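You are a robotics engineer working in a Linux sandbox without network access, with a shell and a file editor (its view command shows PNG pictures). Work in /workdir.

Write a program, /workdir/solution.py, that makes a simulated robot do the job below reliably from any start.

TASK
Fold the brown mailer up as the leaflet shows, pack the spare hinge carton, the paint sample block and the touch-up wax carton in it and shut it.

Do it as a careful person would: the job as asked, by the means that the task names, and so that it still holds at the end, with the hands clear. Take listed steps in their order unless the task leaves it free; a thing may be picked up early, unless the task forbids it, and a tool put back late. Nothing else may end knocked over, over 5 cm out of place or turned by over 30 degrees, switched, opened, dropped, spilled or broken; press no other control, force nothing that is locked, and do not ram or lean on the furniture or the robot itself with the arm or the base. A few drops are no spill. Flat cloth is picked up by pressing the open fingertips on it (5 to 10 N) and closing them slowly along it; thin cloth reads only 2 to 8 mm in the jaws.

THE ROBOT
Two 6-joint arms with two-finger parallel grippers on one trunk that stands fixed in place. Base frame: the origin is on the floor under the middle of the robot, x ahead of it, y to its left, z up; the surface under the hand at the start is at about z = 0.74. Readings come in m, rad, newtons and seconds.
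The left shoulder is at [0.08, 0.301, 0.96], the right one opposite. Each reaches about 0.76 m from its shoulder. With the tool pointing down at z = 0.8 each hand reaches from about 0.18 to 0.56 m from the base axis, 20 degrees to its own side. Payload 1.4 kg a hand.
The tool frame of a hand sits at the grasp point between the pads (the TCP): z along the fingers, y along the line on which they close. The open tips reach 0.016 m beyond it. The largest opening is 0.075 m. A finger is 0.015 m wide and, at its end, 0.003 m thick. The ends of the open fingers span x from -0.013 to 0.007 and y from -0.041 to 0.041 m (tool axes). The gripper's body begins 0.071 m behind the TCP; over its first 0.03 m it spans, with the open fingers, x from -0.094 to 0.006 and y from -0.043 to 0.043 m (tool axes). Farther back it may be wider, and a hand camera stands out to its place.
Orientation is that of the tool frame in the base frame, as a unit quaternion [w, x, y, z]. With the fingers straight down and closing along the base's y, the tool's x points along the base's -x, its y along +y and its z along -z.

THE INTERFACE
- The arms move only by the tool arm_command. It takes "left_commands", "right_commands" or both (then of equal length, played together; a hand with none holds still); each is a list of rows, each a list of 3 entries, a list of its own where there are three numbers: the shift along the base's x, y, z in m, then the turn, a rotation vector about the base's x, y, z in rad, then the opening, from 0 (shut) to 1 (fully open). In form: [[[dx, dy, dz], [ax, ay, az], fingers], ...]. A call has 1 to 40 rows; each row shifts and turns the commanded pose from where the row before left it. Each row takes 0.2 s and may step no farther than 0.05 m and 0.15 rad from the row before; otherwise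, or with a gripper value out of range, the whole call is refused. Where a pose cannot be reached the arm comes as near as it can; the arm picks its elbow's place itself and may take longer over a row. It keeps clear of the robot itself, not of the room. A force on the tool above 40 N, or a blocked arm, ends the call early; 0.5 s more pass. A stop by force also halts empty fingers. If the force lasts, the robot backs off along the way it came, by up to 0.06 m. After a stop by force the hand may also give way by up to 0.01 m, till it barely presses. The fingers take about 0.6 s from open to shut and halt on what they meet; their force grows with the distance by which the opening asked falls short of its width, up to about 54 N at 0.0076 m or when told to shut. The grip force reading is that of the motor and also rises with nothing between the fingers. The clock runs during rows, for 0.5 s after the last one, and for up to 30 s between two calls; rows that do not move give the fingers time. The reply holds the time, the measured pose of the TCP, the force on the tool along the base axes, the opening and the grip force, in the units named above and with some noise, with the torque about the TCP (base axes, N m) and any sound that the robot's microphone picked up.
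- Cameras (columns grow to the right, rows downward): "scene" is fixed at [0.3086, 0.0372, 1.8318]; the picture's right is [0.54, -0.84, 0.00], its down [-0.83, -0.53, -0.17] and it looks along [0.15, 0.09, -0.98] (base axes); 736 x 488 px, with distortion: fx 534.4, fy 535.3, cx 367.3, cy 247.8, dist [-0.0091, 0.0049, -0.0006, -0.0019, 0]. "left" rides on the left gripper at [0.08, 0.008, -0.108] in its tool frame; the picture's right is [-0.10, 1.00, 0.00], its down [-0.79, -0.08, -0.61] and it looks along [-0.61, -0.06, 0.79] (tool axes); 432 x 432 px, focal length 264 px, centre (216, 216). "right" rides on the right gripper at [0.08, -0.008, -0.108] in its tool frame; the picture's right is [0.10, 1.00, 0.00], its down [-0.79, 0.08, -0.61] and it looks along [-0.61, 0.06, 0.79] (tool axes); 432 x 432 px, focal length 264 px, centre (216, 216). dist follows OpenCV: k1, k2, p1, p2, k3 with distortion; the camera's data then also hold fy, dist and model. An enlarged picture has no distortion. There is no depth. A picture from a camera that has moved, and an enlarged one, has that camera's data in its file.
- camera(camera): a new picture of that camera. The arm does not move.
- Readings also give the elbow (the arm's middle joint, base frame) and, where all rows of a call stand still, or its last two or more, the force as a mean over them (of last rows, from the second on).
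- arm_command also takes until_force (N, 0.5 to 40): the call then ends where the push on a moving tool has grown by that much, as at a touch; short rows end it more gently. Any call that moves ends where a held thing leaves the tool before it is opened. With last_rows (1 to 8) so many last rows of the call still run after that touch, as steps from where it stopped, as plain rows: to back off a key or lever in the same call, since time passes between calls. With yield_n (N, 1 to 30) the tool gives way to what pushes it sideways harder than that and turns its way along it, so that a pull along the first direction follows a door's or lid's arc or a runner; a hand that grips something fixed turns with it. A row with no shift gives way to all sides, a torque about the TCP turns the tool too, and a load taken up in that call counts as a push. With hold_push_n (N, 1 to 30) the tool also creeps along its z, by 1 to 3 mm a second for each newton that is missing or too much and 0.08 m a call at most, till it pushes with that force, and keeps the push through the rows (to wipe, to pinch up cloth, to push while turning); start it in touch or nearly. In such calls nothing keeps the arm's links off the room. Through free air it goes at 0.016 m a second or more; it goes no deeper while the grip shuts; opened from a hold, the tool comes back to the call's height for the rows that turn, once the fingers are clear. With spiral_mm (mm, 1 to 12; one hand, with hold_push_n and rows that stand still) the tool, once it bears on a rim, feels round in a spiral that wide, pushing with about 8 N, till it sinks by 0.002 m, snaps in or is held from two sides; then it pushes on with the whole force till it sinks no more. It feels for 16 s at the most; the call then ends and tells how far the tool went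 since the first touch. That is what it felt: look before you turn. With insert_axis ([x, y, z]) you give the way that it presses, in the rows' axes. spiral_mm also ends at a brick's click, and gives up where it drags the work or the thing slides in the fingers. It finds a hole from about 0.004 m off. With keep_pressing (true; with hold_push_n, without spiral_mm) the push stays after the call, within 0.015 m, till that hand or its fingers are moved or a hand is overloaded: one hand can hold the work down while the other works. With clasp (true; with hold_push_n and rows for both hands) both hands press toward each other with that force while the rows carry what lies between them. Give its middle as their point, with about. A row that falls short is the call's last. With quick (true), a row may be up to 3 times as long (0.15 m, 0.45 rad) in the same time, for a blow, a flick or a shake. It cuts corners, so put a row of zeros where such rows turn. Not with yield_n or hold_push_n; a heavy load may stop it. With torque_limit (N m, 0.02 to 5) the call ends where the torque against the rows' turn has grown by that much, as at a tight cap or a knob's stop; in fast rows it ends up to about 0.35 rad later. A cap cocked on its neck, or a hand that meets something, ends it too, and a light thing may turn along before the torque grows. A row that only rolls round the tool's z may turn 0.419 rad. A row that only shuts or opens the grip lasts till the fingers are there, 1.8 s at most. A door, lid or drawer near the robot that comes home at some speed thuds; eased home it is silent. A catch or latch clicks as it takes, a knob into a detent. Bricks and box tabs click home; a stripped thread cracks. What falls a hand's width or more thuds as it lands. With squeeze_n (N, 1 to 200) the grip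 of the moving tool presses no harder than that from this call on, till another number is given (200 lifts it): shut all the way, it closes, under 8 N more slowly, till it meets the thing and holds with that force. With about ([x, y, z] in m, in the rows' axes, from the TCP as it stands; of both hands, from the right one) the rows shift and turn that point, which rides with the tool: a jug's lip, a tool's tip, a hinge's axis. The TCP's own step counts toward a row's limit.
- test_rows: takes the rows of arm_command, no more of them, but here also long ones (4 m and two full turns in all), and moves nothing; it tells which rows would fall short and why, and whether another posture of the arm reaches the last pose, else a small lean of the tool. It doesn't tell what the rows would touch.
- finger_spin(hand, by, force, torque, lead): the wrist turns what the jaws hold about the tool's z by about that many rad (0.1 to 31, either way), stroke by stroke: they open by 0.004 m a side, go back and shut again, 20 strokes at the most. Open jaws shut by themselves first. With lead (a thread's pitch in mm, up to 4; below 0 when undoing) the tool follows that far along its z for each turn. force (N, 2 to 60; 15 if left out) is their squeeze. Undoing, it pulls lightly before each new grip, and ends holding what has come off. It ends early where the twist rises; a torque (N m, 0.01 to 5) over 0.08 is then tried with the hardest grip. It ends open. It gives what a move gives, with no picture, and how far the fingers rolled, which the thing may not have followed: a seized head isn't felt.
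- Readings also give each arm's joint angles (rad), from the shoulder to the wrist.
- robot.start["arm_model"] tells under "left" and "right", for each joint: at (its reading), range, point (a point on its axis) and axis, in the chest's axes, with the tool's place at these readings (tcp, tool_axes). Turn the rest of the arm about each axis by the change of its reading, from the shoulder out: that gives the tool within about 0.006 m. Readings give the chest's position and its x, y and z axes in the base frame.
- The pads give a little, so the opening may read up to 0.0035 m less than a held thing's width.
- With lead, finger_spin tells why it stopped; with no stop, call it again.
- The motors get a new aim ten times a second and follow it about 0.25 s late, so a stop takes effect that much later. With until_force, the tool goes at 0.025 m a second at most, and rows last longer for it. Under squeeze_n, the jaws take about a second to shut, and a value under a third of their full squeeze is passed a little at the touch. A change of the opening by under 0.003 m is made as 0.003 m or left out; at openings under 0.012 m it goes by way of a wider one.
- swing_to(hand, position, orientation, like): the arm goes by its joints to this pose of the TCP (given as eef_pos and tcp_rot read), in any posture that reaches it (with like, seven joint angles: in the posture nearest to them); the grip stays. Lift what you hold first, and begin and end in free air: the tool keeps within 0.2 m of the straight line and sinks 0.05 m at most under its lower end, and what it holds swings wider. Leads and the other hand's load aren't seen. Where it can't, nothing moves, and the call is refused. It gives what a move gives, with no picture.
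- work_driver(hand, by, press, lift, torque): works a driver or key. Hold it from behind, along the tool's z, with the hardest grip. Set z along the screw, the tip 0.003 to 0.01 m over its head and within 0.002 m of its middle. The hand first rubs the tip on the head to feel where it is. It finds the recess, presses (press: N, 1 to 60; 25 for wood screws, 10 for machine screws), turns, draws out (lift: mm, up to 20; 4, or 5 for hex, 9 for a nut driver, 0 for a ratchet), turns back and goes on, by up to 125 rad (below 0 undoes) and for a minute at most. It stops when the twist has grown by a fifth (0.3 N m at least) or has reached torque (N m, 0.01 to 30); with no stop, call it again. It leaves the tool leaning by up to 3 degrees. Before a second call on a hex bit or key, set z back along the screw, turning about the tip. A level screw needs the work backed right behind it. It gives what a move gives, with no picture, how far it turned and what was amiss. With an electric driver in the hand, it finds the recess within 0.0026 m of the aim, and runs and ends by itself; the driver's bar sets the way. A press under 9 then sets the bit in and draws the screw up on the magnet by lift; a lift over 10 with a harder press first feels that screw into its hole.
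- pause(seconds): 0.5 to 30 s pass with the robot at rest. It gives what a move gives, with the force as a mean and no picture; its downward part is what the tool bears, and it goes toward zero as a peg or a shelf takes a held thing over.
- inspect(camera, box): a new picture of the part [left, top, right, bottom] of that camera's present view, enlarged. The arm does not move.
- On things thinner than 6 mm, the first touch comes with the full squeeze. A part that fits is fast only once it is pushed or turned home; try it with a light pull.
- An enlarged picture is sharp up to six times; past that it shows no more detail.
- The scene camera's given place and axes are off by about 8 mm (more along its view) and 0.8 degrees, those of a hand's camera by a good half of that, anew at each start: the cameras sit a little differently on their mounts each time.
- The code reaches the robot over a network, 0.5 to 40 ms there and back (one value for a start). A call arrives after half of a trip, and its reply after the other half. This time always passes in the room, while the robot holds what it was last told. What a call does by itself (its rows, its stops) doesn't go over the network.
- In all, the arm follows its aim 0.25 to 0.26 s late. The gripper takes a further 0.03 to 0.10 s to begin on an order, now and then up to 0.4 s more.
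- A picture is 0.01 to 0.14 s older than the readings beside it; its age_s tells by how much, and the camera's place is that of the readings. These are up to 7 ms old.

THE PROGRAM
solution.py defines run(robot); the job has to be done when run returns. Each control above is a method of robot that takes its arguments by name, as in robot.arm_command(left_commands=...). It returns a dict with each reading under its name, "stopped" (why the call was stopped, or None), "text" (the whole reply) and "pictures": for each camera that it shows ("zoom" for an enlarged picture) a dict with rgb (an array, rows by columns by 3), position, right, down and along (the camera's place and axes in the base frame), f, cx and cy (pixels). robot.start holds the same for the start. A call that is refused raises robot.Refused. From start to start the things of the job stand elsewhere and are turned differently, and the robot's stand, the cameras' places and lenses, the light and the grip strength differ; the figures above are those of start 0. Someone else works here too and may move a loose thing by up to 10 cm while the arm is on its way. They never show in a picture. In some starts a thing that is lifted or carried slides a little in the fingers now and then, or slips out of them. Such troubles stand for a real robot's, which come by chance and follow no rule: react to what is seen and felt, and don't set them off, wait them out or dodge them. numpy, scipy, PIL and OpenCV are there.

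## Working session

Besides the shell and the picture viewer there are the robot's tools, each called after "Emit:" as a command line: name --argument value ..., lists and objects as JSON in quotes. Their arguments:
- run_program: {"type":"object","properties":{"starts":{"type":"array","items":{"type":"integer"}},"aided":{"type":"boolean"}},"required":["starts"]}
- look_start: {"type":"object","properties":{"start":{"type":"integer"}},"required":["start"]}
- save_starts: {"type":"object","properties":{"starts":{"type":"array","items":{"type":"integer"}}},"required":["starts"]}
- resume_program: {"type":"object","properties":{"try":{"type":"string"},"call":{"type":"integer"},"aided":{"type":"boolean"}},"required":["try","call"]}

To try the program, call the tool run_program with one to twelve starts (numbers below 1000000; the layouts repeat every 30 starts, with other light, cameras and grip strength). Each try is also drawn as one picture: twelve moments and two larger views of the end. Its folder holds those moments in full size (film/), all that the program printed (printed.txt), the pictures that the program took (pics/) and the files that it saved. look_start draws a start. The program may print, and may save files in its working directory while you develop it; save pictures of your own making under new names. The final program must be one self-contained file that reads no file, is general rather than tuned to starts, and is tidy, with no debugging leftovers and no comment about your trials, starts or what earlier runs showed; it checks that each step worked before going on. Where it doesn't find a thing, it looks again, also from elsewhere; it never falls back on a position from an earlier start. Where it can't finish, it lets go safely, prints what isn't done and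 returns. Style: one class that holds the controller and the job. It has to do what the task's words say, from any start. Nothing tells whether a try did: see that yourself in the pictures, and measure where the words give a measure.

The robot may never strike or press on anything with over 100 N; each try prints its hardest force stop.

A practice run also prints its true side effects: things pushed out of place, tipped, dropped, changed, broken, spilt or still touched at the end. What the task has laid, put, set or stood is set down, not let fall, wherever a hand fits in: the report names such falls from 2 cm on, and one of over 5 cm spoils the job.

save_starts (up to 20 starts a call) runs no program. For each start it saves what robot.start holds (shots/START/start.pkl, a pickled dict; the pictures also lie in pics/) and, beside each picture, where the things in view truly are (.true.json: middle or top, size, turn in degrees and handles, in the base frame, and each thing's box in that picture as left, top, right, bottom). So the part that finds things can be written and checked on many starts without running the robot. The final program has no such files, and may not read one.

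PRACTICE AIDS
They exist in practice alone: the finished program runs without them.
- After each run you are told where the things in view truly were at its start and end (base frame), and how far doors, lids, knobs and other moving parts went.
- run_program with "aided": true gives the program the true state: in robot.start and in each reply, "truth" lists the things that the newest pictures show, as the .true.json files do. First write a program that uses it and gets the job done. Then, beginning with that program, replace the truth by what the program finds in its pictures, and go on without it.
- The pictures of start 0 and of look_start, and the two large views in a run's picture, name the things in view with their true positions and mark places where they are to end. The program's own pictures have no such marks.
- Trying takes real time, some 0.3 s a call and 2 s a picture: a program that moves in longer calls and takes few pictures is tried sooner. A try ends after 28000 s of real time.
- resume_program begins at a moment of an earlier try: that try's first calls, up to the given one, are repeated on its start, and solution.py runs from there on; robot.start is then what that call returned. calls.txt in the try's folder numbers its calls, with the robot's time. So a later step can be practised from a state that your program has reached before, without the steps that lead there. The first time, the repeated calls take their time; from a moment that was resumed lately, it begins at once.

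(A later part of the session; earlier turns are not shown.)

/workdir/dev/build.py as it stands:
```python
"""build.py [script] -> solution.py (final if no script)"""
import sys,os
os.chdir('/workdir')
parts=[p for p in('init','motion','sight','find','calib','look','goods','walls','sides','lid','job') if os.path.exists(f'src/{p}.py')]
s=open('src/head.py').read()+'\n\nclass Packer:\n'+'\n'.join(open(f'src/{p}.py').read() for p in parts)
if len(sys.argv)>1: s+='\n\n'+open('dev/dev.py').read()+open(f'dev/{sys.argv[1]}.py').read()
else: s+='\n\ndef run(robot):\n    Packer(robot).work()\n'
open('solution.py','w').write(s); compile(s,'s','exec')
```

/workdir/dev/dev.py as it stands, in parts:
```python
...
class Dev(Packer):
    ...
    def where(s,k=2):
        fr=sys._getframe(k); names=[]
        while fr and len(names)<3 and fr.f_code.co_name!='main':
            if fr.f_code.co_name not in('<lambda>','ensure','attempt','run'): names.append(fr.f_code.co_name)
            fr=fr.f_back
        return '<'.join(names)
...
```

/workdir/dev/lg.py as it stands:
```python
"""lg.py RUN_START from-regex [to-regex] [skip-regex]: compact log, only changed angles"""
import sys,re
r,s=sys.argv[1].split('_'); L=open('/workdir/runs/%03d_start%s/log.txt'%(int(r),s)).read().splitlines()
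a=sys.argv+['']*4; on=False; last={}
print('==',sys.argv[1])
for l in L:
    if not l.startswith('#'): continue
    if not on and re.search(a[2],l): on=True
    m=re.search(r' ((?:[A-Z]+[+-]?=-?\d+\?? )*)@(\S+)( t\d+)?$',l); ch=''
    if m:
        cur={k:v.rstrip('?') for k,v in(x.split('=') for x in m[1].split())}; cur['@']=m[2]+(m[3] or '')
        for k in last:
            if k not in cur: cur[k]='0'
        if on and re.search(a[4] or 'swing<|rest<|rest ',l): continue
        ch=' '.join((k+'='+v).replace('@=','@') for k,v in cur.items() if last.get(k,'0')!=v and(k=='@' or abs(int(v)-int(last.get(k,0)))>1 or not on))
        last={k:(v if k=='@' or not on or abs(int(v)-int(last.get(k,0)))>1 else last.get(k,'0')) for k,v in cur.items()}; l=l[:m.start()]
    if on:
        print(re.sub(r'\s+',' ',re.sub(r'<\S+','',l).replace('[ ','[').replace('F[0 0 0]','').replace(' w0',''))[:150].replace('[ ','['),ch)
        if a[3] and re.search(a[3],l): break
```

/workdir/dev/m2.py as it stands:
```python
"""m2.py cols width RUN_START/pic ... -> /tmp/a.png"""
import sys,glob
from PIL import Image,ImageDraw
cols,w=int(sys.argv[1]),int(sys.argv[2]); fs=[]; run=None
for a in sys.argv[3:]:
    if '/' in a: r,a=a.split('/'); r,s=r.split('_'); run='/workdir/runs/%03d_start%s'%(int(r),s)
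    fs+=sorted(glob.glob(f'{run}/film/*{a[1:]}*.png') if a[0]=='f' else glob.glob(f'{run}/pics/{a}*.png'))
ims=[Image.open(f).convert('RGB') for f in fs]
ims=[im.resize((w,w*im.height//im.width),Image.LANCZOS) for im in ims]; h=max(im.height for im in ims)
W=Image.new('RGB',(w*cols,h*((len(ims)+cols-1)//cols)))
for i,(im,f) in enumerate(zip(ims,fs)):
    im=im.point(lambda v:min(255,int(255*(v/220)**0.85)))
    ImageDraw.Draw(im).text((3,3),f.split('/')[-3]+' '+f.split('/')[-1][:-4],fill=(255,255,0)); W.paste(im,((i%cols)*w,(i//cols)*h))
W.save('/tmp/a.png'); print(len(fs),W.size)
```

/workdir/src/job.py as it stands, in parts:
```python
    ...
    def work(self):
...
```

View /tmp/a.png

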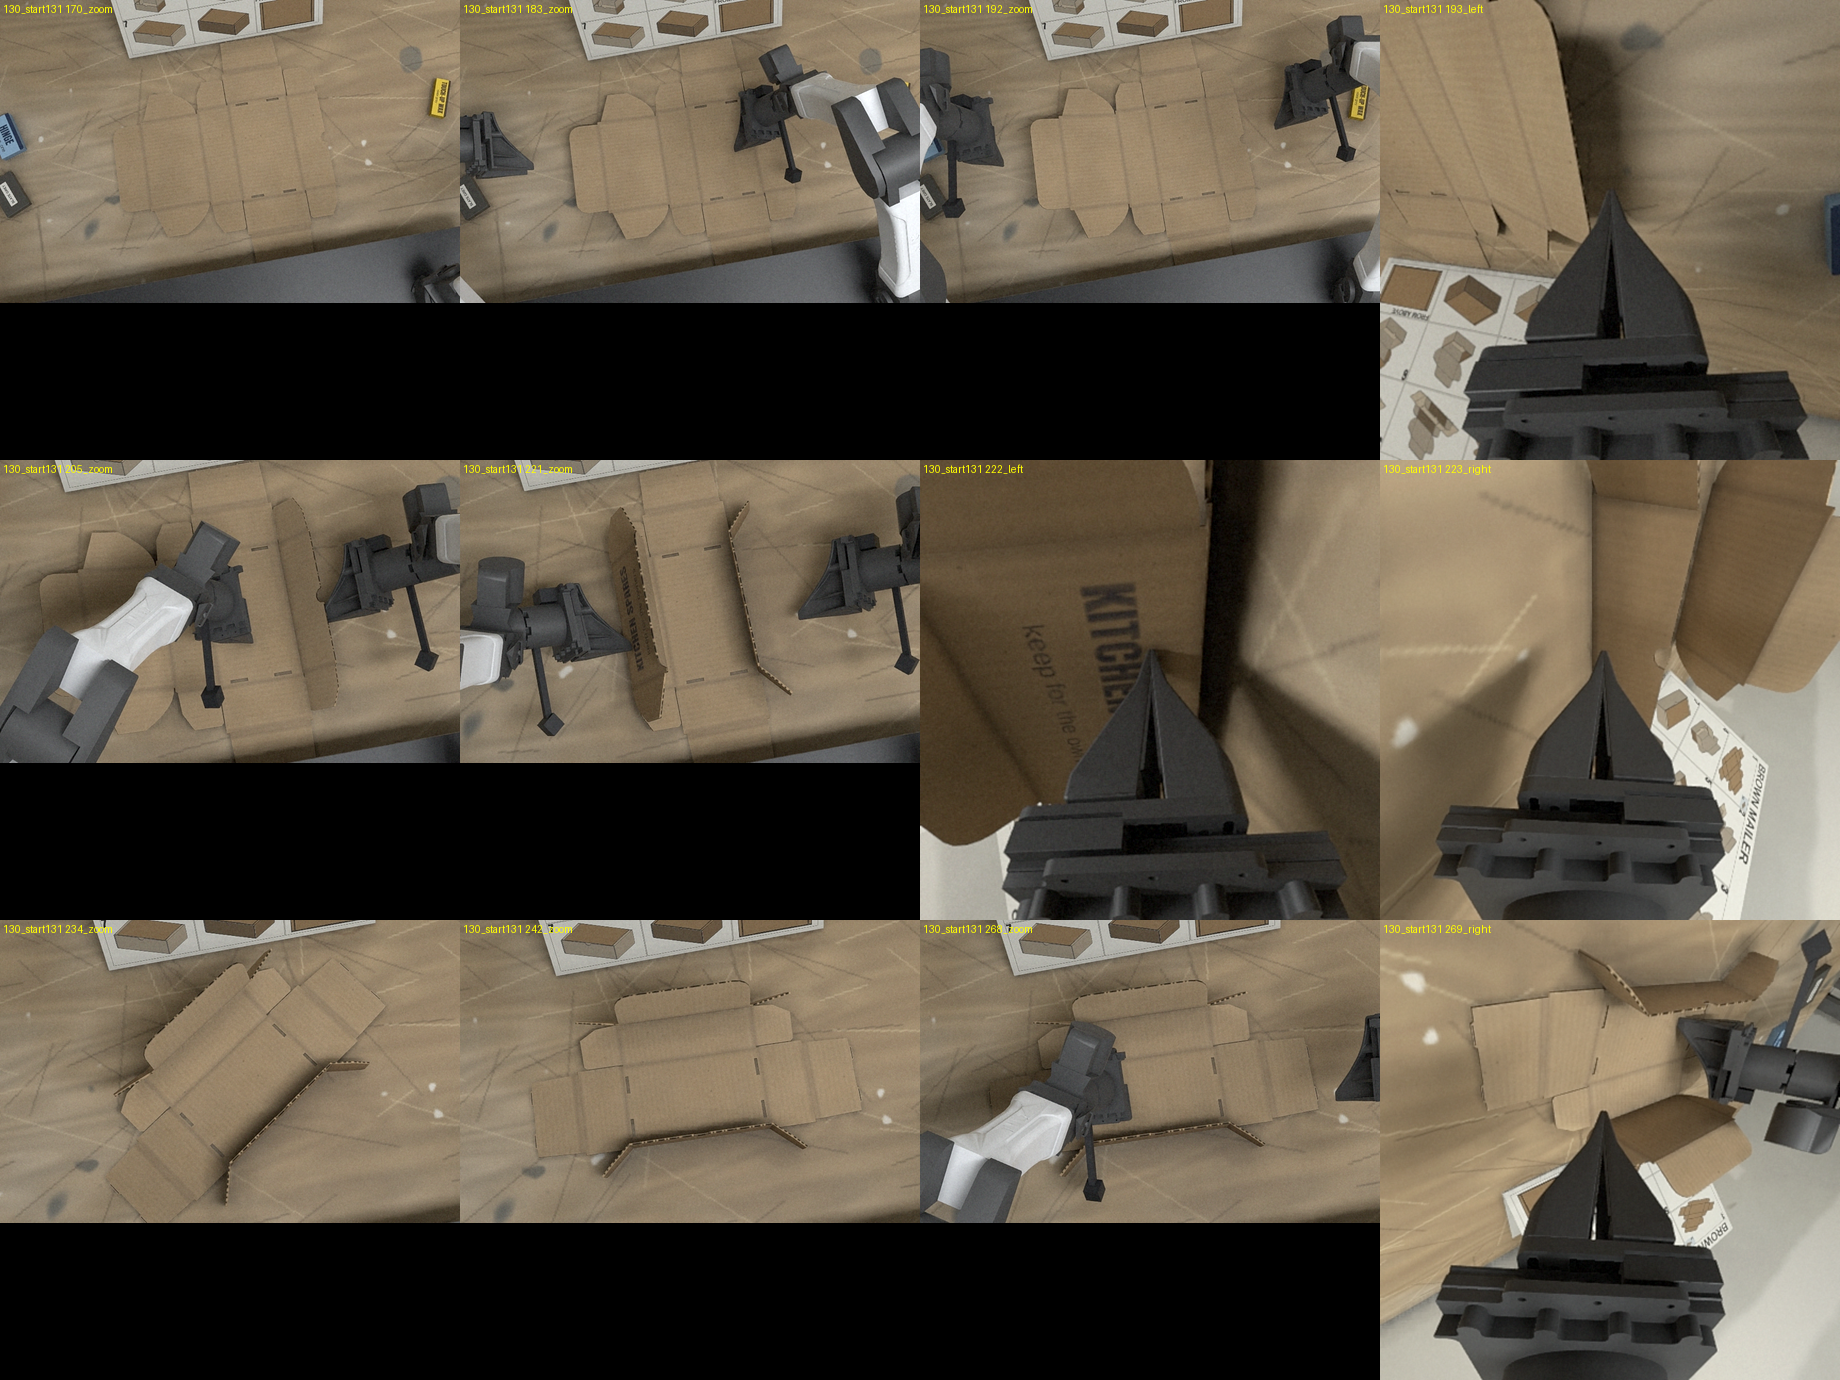

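```bash
cd /workdir; for f in runs/12[268]_start*/log.txt; do echo -n "$(echo $f | cut -d/ -f2) "; grep -E "sweep<bend_back|sweep<fold_walls.* l e|LOOK.*" $f | awk '/sweep</{p=1} p' | grep -E "sweep<" | head -7 | sed -E 's/.*sweep<(b|f)[^ ]* l e\[([^]]*)\].*w[0-9]+ (.*)@.*/\1 \3/' | sed -E 's/(FW|[FB]E[-+]|W[-+]|TF)=-?[0-9]+\?? //g; s/BW=//; s/ L=/,/; s/ +/ /g' | tr '\n' '|'; echo; done; python3 dev/m2.py 4 400 130_120/410_ 409_ 428_ 429_ 447_ 448_ 449_ 464_
```

```text
122_start10 b 8,27 |b 32,29 |f 14,21 |f 79,17 |f 120,17 |f 138,15 |
122_start11 b 9,25 |b 34,26 |f 14,19 |f 67,14 |f 118,14 |f 138,13 |
122_start12 b 8,28 |b 31,30 |f 13,20 |f 61,16 |f 115,16 |f 137,15 |
122_start13 b 8,27 |b 31,28 |f ,39 |f 60,16 |f 116,16 |f 137,15 |
122_start3 b 8,28 |b 33,28 |f 14,19 |f 69,15 |f 119,15 |f 138,14 |
122_start4 b 8,28 |b 30,29 |f 3,34 |f 62,15 |f 117,15 |f 137,15 |
122_start7 
122_start9 b 9,25 |b 34,24 |f 3,33 |f 68,14 |f 118,14 |f 138,14 |
126_start0 b 8,26 |b 32,27 |f 14,19 |f 63,14 |f 115,14 |f 137,14 |
126_start1 b 8,28 |b 31,30 |f 13,21 |f 75,17 |f 117,17 |f 138,15 |
126_start14 b 8,27 |b 33,28 |f 13,19 |f 63,15 |f 116,15 |f 137,14 |
126_start15 b 8,27 |b 33,28 |f 14,20 |f 69,16 |f 117,16 |f 138,15 |
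126_start16 b 8,27 |b 32,28 |f 3,34 |f 61,14 |f 112,14 |f 137,14 |
126_start17 b 9,27 |b 33,29 |f ,42 |f 66,18 |f 120,18 |f 138,15 O-=-1 |
126_start18 b 8,28 |b 30,30 |f 12,22 |f 64,16 |f 118,16 |f 138,14 |
126_start5 b 8,27 |b 30,29 |f 3,35 |f 60,15 |f 116,15 |f 137,14 |
126_start7 b 8,27 |b 31,29 |f 13,21 |f 64,16 |f 117,16 |f 138,16 |
126_start8 b 9,27 |b 33,28 |f 15,19 |f 69,15 |f 117,15 |f 138,15 |
128_start14 b 9,27 |b 33,28 |f 13,20 |f 63,15 |f 116,15 |f 137,14 |
128_start16 b 8,27 |b 31,30 |f 2,36 |f 61,15 |f 113,15 |f 137,15 |
128_start19 b 8,28 |b 32,28 |f 14,20 |f 67,15 |f 117,15 |f 137,15 |
128_start20 b 8,27 |b 33,28 |f 14,19 |f 69,16 |f 119,16 |f 138,14 |
128_start21 b 9,28 |b 34,28 |f 15,19 |f 67,15 |f 118,16 |f 138,15 |
128_start22 b 8,27 |b 32,29 |f 14,21 |f 74,16 |f 120,17 |f 139,15 |
128_start23 b 8,27 |b 31,28 |f 4,33 |f 65,14 |f 116,14 |f 137,14 |
128_start24 b 9,26 |b 33,28 |f 14,20 |f 66,15 |f 117,16 |f 138,15 |
128_start25 b 8,28 |b 30,30 |f 13,21 |f 62,16 |f 118,16 |f 138,14 |
128_start26 b 9,27 |b 32,29 |f 15,19 |f 63,15 |f 115,15 |f 137,14 |
8 (1600, 800)
```

View /tmp/a.png

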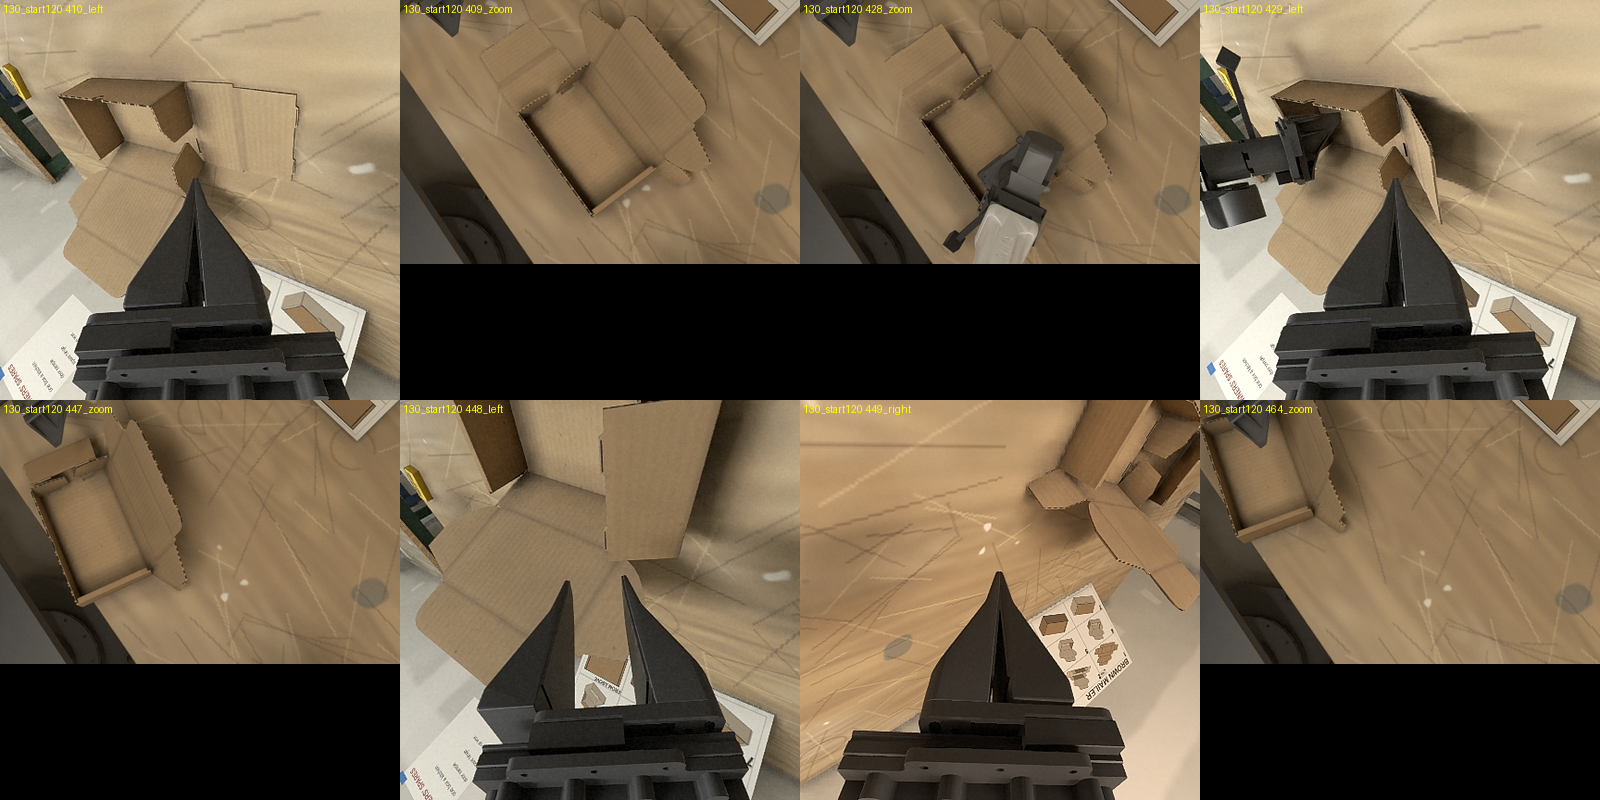

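```bash
cd /workdir; cat > dev/p1.py <<'EOF'
_move=Dev.move
def move(s,paths,*a,**k):
    w=s.where(2)
    if w.startswith('sweep<fold_walls') and 'left' in paths and len(paths['left'])>8:
        P=paths['left']
        for i in range(0,len(P),2): _move(s,{'left':P[i:i+2]},*a)
        return
    return _move(s,paths,*a,**k)
Dev.move=move
def main(d): Dev.last=3; d.work()
EOF
python3 dev/build.py p1
```

```text
(no output)
```

Emit:
run_program --starts '[131,120]' --aided true

```text
start 131: the program ran to its end; ended at 770 s after 436 calls; force stops 0; side effects: none; picture: runs/131_start131/film.png
truly, at the start (base frame, m): brown mailer middle [0.336, -0.181, 0.741], turned -28.0 degrees; spare hinge carton middle [0.509, 0.265, 0.75], turned -149.0 degrees; brown mailer inside top [0.337, -0.178, 0.743], turned -28.0 degrees; paint sample block middle [0.324, 0.186, 0.748], turned -30.0 degrees; touch-up wax carton middle [0.433, -0.402, 0.749], turned -137.0 degrees; brown mailer left lid wing middle [0.32, 0.039, 0.741], turned to 0.0 degrees (shut 90.0, open 0.0); brown mailer front wall middle [0.292, -0.264, 0.741], turned to 0.0 degrees (shut 90.0, open 0.0); brown mailer right outer wall middle [0.456, -0.244, 0.741], turned to 0.0 degrees (shut 90.0, open 0.0); brown mailer right front ear middle [0.405, -0.322, 0.741], turned to -0.0 degrees (shut 90.0, open 0.0); brown mailer right wall top middle [0.488, -0.261, 0.741], turned to 0.0 degrees (shut 90.0, open 0.0); brown mailer back wall middle [0.379, -0.098, 0.741], turned to -0.0 degrees (shut 90.0, open 0.0); brown mailer tuck flap middle [0.464, 0.063, 0.741], turned to -0.0 degrees (shut 90.0, open 0.0); brown mailer left back ear middle [0.266, -0.04, 0.741], turned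 to 0.0 degrees (shut 90.0, open 0.0); brown mailer lid middle [0.422, -0.016, 0.741], turned to -0.0 degrees (shut 90.0, open 0.0); brown mailer right back ear middle [0.492, -0.158, 0.741], turned to 0.0 degrees (shut 90.0, open 0.0); brown mailer right inner wall middle [0.519, -0.277, 0.741], turned to 0.0 degrees (shut 90.0, open 0.0)
truly, at the end (base frame, m): brown mailer middle [0.403, -0.008, 0.741], turned -92.0 degrees; spare hinge carton middle [0.496, 0.436, 0.75], turned -162.0 degrees; brown mailer inside top [0.407, -0.008, 0.743], turned -92.0 degrees; paint sample block middle [0.377, 0.439, 0.748], turned 25.0 degrees; touch-up wax carton middle [0.424, -0.454, 0.749], turned 157.0 degrees; brown mailer right wall top middle [0.399, -0.108, 0.806], turned to 93.0 degrees (shut 90.0, open 0.0); brown mailer right lid wing middle [0.461, -0.126, 0.867], turned to 0.0 degrees (shut 90.0, open 0.0); brown mailer left wall top middle [0.407, 0.092, 0.806], turned to 93.0 degrees (shut 90.0, open 0.0); brown mailer left lid wing middle [0.471, 0.106, 0.867], turned to -0.4 degrees (shut 90.0, open 0.0); brown mailer right outer wall middle [0.399, -0.111, 0.774], turned to 89.6 degrees (shut 90.0, open 0.0); brown mailer left outer wall middle [0.407, 0.096, 0.774], turned to 89.6 degrees (shut 90.0, open 0.0); brown mailer right inner wall middle [0.399, -0.104, 0.774], turned to 86.4 degrees (shut 90.0, open 0.0); brown mailer left inner wall middle [0.407, 0.089, 0.774], turned to 86.4 degrees (shut 90.0, open 0.0); brown mailer front wall middle [0.341, -0.005, 0.774], turned to 89.3 degrees (shut 90.0, open 0.0); brown mailer lid middle [0.466, -0.01, 0.866], turned to -0.1 degrees (shut 90.0, open 0.0); brown mailer tuck flap middle [0.467, -0.01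, 0.955], turned to 0.5 degrees (shut 90.0, open 0.0)
truly, parts that move: brown mailer left lid wing turns from 90 (shut) to 0 (open) degrees: 0 at the start, -0.4 to 0 on the way, -0.4 at the end; brown mailer front wall turns from 90 (shut) to 0 (open) degrees: 0 at the start, 0 to 153.9 on the way, 89.3 at the end; brown mailer right outer wall turns from 90 (shut) to 0 (open) degrees: 0 at the start, 0 to 90.4 on the way, 89.6 at the end; brown mailer right front ear turns from 90 (shut) to 0 (open) degrees: -0 at the start, -28.1 to 172 on the way, 89.5 at the end; brown mailer right wall top turns from 90 (shut) to 0 (open) degrees: 0 at the start, 0 to 99.4 on the way, 93 at the end; brown mailer back wall turns from 90 (shut) to 0 (open) degrees: -0 at the start, -0 to 153.5 on the way, 89.3 at the end; brown mailer tuck flap turns from 90 (shut) to 0 (open) degrees: -0 at the start, -0 to 7.9 on the way, 0.5 at the end; brown mailer left back ear turns from 90 (shut) to 0 (open) degrees: 0 at the start, -48.6 to 159.3 on the way, 89.6 at the end
The mailer is folded, packed and shut.

start 120: the program ran to its end; ended at 774 s after 424 calls; force stops 0; side effects: none; picture: runs/131_start120/film.png
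truly, at the start (base frame, m): brown mailer middle [0.43, 0.126, 0.741], turned -92.0 degrees; spare hinge carton middle [0.588, 0.294, 0.75], turned 22.0 degrees; brown mailer inside top [0.434, 0.126, 0.743], turned -92.0 degrees; paint sample block middle [0.302, 0.42, 0.748], turned -84.0 degrees; touch-up wax carton middle [0.298, -0.154, 0.749], turned -122.0 degrees; brown mailer right front ear middle [0.332, 0.002, 0.741], turned to -0.0 degrees (shut 90.0, open 0.0); brown mailer front wall middle [0.336, 0.13, 0.741], turned to 0.0 degrees (shut 90.0, open 0.0); brown mailer right outer wall middle [0.424, -0.01, 0.741], turned to 0.0 degrees (shut 90.0, open 0.0); brown mailer right wall top middle [0.423, -0.045, 0.741], turned to 0.0 degrees (shut 90.0, open 0.0); brown mailer left front ear middle [0.342, 0.257, 0.741], turned to -0.0 degrees (shut 90.0, open 0.0); brown mailer right inner wall middle [0.422, -0.081, 0.741], turned to 0.0 degrees (shut 90.0, open 0.0); brown mailer left outer wall middle [0.435, 0.262, 0.741], turned to 0.0 degrees (shut 90.0, open 0.0); brown mailer left wall top middle [0.436, 0.298, 0.741], turned to 0.0 degrees (shut 90.0, open 0.0); brown mailer left inner wall middle [0.438, 0.333, 0.741], turned to 0.0 degrees (shut 90.0, open 0.0); brown mailer right back ear middle [0.517, -0.005, 0.741], turned to 0.0 degrees (shut 90.0, open 0.0); brown mailer back wall middle [0.524, 0.123, 0.741], turned to -0.0 degrees (shut 90.0, open 0.0)
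truly, at the end (base frame, m): brown mailer middle [0.419, -0.019, 0.741], turned -93.0 degrees; spare hinge carton middle [0.55, 0.436, 0.75], turned 15.0 degrees; brown mailer inside top [0.423, -0.019, 0.743], turned -93.0 degrees; paint sample block middle [0.302, 0.42, 0.748], turned -84.0 degrees; touch-up wax carton middle [0.376, -0.458, 0.749], turned 153.0 degrees; brown mailer left wall top middle [0.425, 0.081, 0.806], turned to 93.5 degrees (shut 90.0, open 0.0); brown mailer right lid wing middle [0.477, -0.138, 0.867], turned to -0.3 degrees (shut 90.0, open 0.0); brown mailer right wall top middle [0.414, -0.119, 0.806], turned to 93.0 degrees (shut 90.0, open 0.0); brown mailer left front ear middle [0.39, 0.083, 0.773], turned to 89.5 degrees (shut 90.0, open 0.0); brown mailer left lid wing middle [0.489, 0.094, 0.867], turned to -0.3 degrees (shut 90.0, open 0.0); brown mailer right outer wall middle [0.414, -0.122, 0.774], turned to 89.6 degrees (shut 90.0, open 0.0); brown mailer left outer wall middle [0.425, 0.084, 0.774], turned to 89.6 degrees (shut 90.0, open 0.0); brown mailer left inner wall middle [0.424, 0.077, 0.774], turned to 85.8 degrees (shut 90.0, open 0.0); brown mailer right inner wall middle [0.414, -0.115, 0.774], turned to 86.4 degrees (shut 90.0, open 0.0); brown mailer front wall middle [0.357, -0.016, 0.774], turned to 89.3 degrees (shut 90.0, open 0.0); brown mailer lid middle [0.483, -0.022, 0.866], turned to -1.0 degrees (shut 90.0, open 0.0)
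truly, parts that move: brown mailer right front ear turns from 90 (shut) to 0 (open) degrees: -0 at the start, -24.4 to 172 on the way, 89.5 at the end; brown mailer front wall turns from 90 (shut) to 0 (open) degrees: 0 at the start, 0 to 150.8 on the way, 89.3 at the end; brown mailer right outer wall turns from 90 (shut) to 0 (open) degrees: 0 at the start, 0 to 90.4 on the way, 89.6 at the end; brown mailer right wall top turns from 90 (shut) to 0 (open) degrees: 0 at the start, 0 to 99.2 on the way, 93 at the end; brown mailer left front ear turns from 90 (shut) to 0 (open) degrees: -0 at the start, -38.1 to 172 on the way, 89.5 at the end; brown mailer right inner wall turns from 90 (shut) to 0 (open) degrees: 0 at the start, 0 to 105.7 on the way, 86.4 at the end; brown mailer left outer wall turns from 90 (shut) to 0 (open) degrees: 0 at the start, 0 to 90.4 on the way, 89.6 at the end; brown mailer left wall top turns from 90 (shut) to 0 (open) degrees: 0 at the start, 0 to 99.5 on the way, 93.5 at the end
The mailer is folded, packed and shut.
```

```bash
cd /workdir; for s in 131 120; do grep -E "move<sweep<fold_walls" runs/131_start$s/log.txt | grep " l e" | sed -E 's/.* l e\[([^]]*)\].*w[0-9]+ (.*)@.*/[\1] \2/' | sed -E 's/(FW|[FB]E[-+]|W[-+]|TF)=-?[0-9]+\?? //g; s/BW=//; s/ L=/,/; s/ +/ /g' | tr '\n' '|'; echo; done; python3 - <<'EOF'
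import re,glob
for f in sorted(glob.glob('runs/12[68]_start*/log.txt')+glob.glob('runs/131_start*/log.txt')):
    for h,sg in(('r','+'),('l','-')):
        o=[]
        for l in open(f):
            m=re.search(r'(roll_side|lock_side)<\S+ %s e.* w(\d+) (.*)'%h,l)
            if m and 'stand_by' not in l:
                g=lambda k:(re.search(r' %s%s=(-?\d+)'%(k,re.escape(sg)),l) or [0,'0'])[1]
                o.append('%s,%s,%s'%(g('O'),g('T'),g('I')))
        print(f.split('/')[1][1:].replace('start',''),h,' '.join(o[2:7]+o[9:10]))
EOF
```

```text
[-6 -3 0] 13,20 |[-5 -1 1] 22,23 |[-5 0 3] 33,29 |[-4 -1 7] 47,30 |[ 5 -6 14] 67,32 |[ -2 2 -11] 69,16 |[ 15 -10 13] 117,16 |[14 -6 11] 138,14 |
[-7 -5 0] 14,20 |[-6 -1 0] 22,22 |[-7 0 0] 32,27 |[-5 -3 6] 47,29 |[ 3 -4 12] 66,26 |[ -3 0 -11] 69,15 |[ 6 -12 10] 117,15 |[ 5 -8 8] 138,15 |
26_0 r 88,64,14 90,100,24 90,99,45 51,57,21 74,60,22 90,99,60
26_0 l 89,65,13 90,100,24 90,100,45 90,96,64 90,78,102 90,79,101
26_1 r 88,64,14 90,100,26 90,100,44 90,99,60 90,67,113 90,81,99
26_1 l 89,63,14 90,99,27 90,99,46 90,99,60 90,65,115 90,80,100
26_14 r 90,59,14 90,99,27 90,99,47 90,97,62 90,78,102 90,79,101
26_14 l 90,60,13 90,100,29 90,99,48 90,97,63 90,67,113 90,80,100
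26_15 r 90,62,13 90,99,27 90,99,48 90,97,64 90,78,102 90,79,101
26_15 l 90,60,14 90,99,27 90,99,46 90,99,60 90,79,102 90,80,101
26_16 r 90,59,14 90,99,27 90,99,46 51,56,21 71,61,22 90,99,61
26_16 l 90,56,13 90,100,23 90,100,43 50,56,20 70,60,20 51,58,22
26_17 r 90,63,13 90,97,34 90,99,48 90,91,72 90,79,101 90,80,101
26_17 l 90,60,14 90,99,30 90,99,48 90,96,64 90,66,114 90,80,100
26_18 r 90,64,13 90,99,27 90,99,48 90,99,61 90,68,112 90,81,100
26_18 l 90,60,14 90,99,27 90,99,47 90,97,64 90,79,102 90,79,101
26_5 r 90,64,13 90,99,25 90,99,47 90,99,60 90,80,101 90,80,100
26_5 l 90,59,14 90,100,27 90,99,48 90,99,60 90,80,101 90,80,100
26_7 r 89,63,13 90,99,26 90,99,47 90,96,64 90,79,101 90,80,101
26_7 l 90,57,14 90,100,27 90,100,45 90,99,60 90,80,101 90,80,100
26_8 r 89,60,14 90,99,25 90,99,46 90,98,61 90,78,102 90,79,101
26_8 l 89,58,14 90,100,24 90,100,44 90,96,65 90,79,102 90,79,101
28_14 r 90,62,13 90,100,29 90,99,46 90,99,60 90,79,102 90,79,101
28_14 l 90,60,14 90,99,30 90,99,49 90,98,61 90,79,101 90,79,101
28_16 r 90,60,14 90,99,27 90,99,48 90,99,61 90,67,113 90,80,100
28_16 l 90,57,13 90,100,27 90,100,45 90,97,63 90,80,100 90,81,100
28_19 r 88,66,13 90,99,27 90,99,46 90,99,61 90,69,111 90,81,100
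28_19 l 90,57,14 90,99,26 90,99,44 90,99,60 90,66,114 90,81,100
28_20 r 90,61,14 90,99,29 90,99,47 90,99,60 90,66,114 90,80,100
28_20 l 90,64,13 90,99,28 90,99,47 90,99,60 90,72,108 90,81,100
28_21 r 89,61,14 90,99,26 90,99,47 90,98,61 90,79,101 90,80,100
28_21 l 89,61,14 90,100,26 90,100,46 89,87,79 90,79,101 90,80,100
28_22 r 90,62,14 90,99,26 90,99,47 90,99,60 90,79,102 90,79,101
28_22 l 90,63,14 90,99,28 90,99,46 90,96,64 90,79,101 90,80,100
28_23 r 88,66,13 90,99,25 90,100,45 90,96,64 90,80,101 90,80,100
28_23 l 90,61,13 90,99,25 90,99,46 90,99,60 90,78,102 90,79,101
28_24 r 90,59,13 90,99,27 90,99,48 90,99,61 90,69,111 90,81,100
28_24 l 90,58,14 90,100,26 90,100,45 90,99,60 90,79,102 90,80,101
28_25 r 90,68,13 90,99,29 90,99,49 90,99,61 90,78,102 90,79,101
28_25 l 90,59,14 90,99,28 90,99,47 90,96,64 90,72,109 90,81,100
28_26 r 90,62,14 90,98,28 90,99,45 90,92,69 90,80,101 90,80,100
28_26 l 90,61,14 90,99,25 90,99,48 90,95,65 90,80,101 90,80,100
31_120 r 89,60,14 90,99,27 90,99,47 90,98,61 90,78,102 90,80,101
31_120 l 90,62,13 90,100,26 90,100,46 90,99,60 90,79,102 90,79,101
31_131 r 89,61,14 90,99,27 90,99,47 90,97,63 90,78,102 90,79,101
31_131 l 90,62,13 90,99,27 90,99,46 90,93,69 90,79,101 90,80,100
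```

```bash
cd /workdir; ls runs/131_start120/pics | grep png | tail -32 | tr '\n' ' '; grep -E "LOOK|SQUARED" runs/131_start120/log.txt | tail -14 | cut -c1-150; python3 dev/m2.py 4 400 130_120/345_ 366_ 370_ 379_ 380_ 400_ 409_ 411_
```

```text
241_zoom.png 250_zoom.png 278_zoom.png 279_right.png 301_zoom.png 302_right.png 330_zoom.png 331_left.png 353_zoom.png 354_left.png 375_zoom.png 376_right.png 380_right.png 381_zoom.png 382_zoom.png 388_right.png 389_zoom.png 390_zoom.png 409_zoom.png 410_left.png 411_right.png 418_zoom.png 419_left.png 420_right.png 438_zoom.png 439_left.png 458_zoom.png 459_left.png 460_right.png 468_zoom.png 469_left.png 470_right.png #214 LOOK11 s s149 0s 1,-1/0.3  | FW=86? BW=84? FE-=-19? BE-=-18? FE+=-19? BE+=-18? @416,-15/-92
#241 LOOK12 sr s250 1s 0,-1/0.3  | FW=86 BW=74 FE-=-19 BE-=-18 FE+=-19 BE+=94 @416,-15/-92
#263 LOOK13 sr s262 1s 0,-1/0.3  | FW=75 BW=74 FE-=-19 BE-=-18 FE+=91 BE+=94 @416,-15/-92
#291 LOOK14 sl s269 1s 1,0/-0.1  | FW=75 BW=73 FE-=-19 BE-=93 FE+=91 BE+=94 @416,-16/-92
#313 LOOK15 sl s257 1s 1,-1/-0.1  | FW=73 BW=73 FE-=91 BE-=93 FE+=91 BE+=94 @416,-15/-92
#334 LOOK16 sr s234 1s 1,-1/0.6  | FW=87 BW=74 FE-=91 BE-=93 FE+=89 BE+=94 O+=38? T+=1? I+=1 @419,-10/-92
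#339 LOOK17 sr s196 0s 1,0/0.6  | FW=87 BW=74 FE-=91 BE-=93 FE+=89 BE+=94 O+=38? T+=1 I+=1 @419,-10/-92
#347 LOOK18 sr s147 0s 1,1/0.7  | FW=87 BW=87 L=2 FE-=91 BE-=93 FE+=89 BE+=94? O+=38? T+=1 I+=1 @419,-10/-92
#348 SQUARED 88.1 86.1 [87.4 86.8]
#367 LOOK19 slr s429 1s 1,0/-0.1 T+:86(80) I+:92(100) | FW=88? BW=88? L=2? FE-=90 BE-=93? FE+=90 BE+=90 O+=90 T+=80 I+=100 @417,-14/-91
#376 LOOK20 slr s443 1s 1,-1/0.7 T+:88(93) I+:92(86) | FW=88? BW=88? L=1? FE-=90 BE-=93 FE+=90 BE+=90? O+=90 T+=93 I+=86 @420,-14/-90
#394 LOOK21 sl s194 1s 1,0/0.7  | FW=88 BW=88 L=-1 FE-=90 BE-=93 O-=39? T-=1? I-=1 FE+=90 BE+=90 O+=90 T+=93 I+=86 @415,-23/-91
#414 LOOK22 slr s408 1s 1,-1/0.4 T-:86(80) I-:94(100) | FW=89? BW=89? L=-1? FE-=90 BE-=90 O-=90 T-=80 I-=100 FE+=90 BE+=90? O+=90 T+=93 I+=86 @416,-19
#423 LOOK23 slr s416 1s 1,0/0.2 T-:87(94) I-:93(86) | FW=89? BW=89? FE-=90 BE-=90 O-=90 T-=94 I-=86 FE+=90 BE+=90? O+=90 T+=93 I+=86 @419,-19/-93
8 (1600, 800)
```

View /tmp/a.png

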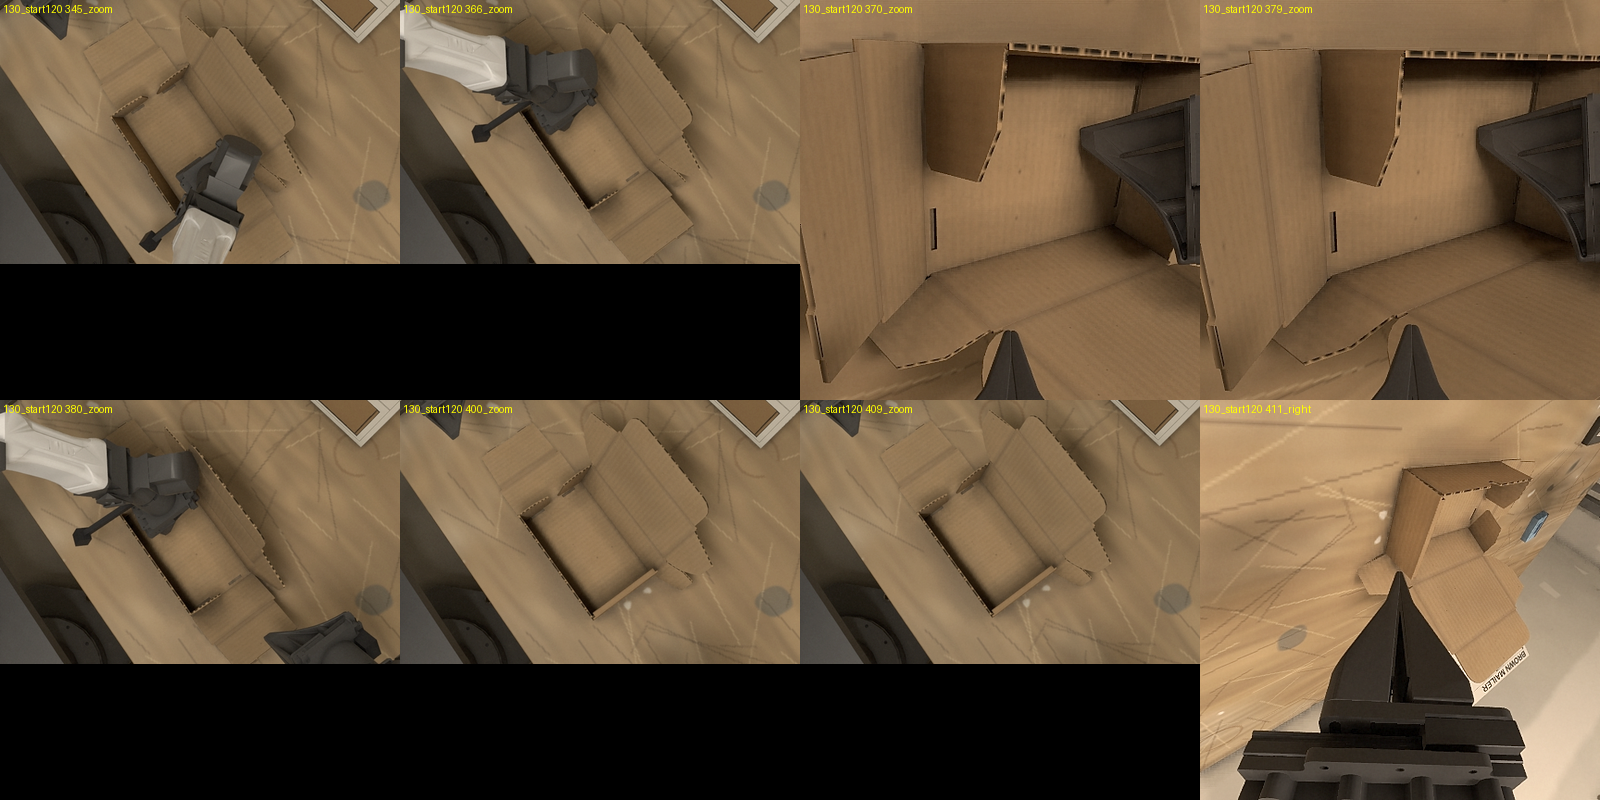

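```bash
cd /workdir; python3 dev/m2.py 3 520 130_120/244_ 270_ 271_ 131_120/250_ 278_ 279_; python3 dev/lg.py 131_120 "TRY fold the right back ear" "SNAP" | cut -c1-110; cat dev/lk.py
```

```text
6 (1560, 1040)
== 131_120
#217 TRY fold the right back ear 
#219 move l e[-3 1 0]  
#220 move l e[1 -1 2]  
#221 move l e[0 -6 5] F[0 0 -17]  
#222 move r e[-3 0 2]  
#223 move r e[-2 -1 -6]  BE+=-5
#224 move r e[-4 1 -4] F[-1 0 1]  BE+=6
#225 move r e[-9 0 -1] F[-2 0 1]  BE+=24
#226 move r e[-6 0 1] F[-1 0 1]  BE+=32
#227 move r e[-3 0 1] F[0 1 1]  BE+=40
#228 move r e[0 0 1] F[1 2 0]  BE+=50
#229 move r e[4 1 2] F[1 2 0]  BE+=61
#230 move r e[5 1 2] F[1 2 0]  BE+=74
#231 move r e[4 1 3] F[1 2 1]  BE+=90
#232 move r e[1 -1 1] F[1 1 1]  BE+=101
#233 move r e[0 3 4] F[2 1 0]  BE+=121
#234 move r e[7 4 11] F[2 1 0]  BW=75 BE+=138
#235 move r e[13 7 15] F[3 1 -1]  BE+=158
#237 move r e[4 1 2]  BE+=94
#238 move r e[9 -2 5]  
#239 move r e[17 0 5]  
#241 LOOK12 sr s250 1s 0,-1/0.3 | 
#242 SNAP fold the right back ear 
"""lk.py RUN_START [from [to]]: offline look vs truth"""
import sys,time; sys.path.insert(0,'/workdir/dev')
from snap import *
a=sys.argv+['0','999'][len(sys.argv)-2:]; D=data(a[1]); d=load(a[1],9999)
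for i,e in enumerate(D):
    if not int(a[2])<=i<=int(a[3]): continue
    d.box,d.doubt,d.loose=e['box'].copy(),e['doubt'].copy(),e['loose']
    if d.doubt[3]>5: d.box[:4]=e['got'][:4]; d.doubt[3]=3
    vs=views(d,e); t=time.time(); f=d.follow(vs,d.box); new,old=S.diff(f.box,e['true']),S.diff(e['got'],e['true'])
    if os.environ.get('A') or ':' in new+old: print(i,e['where'][:8],'s%.0f %.0fs'%(f.score,time.time()-t),new,'|| was',old)
    if os.environ.get('P'): cv2.imwrite('/tmp/a.png',draw(d,vs,f.box,e['true'] if os.environ['P']=='2' else None))
```

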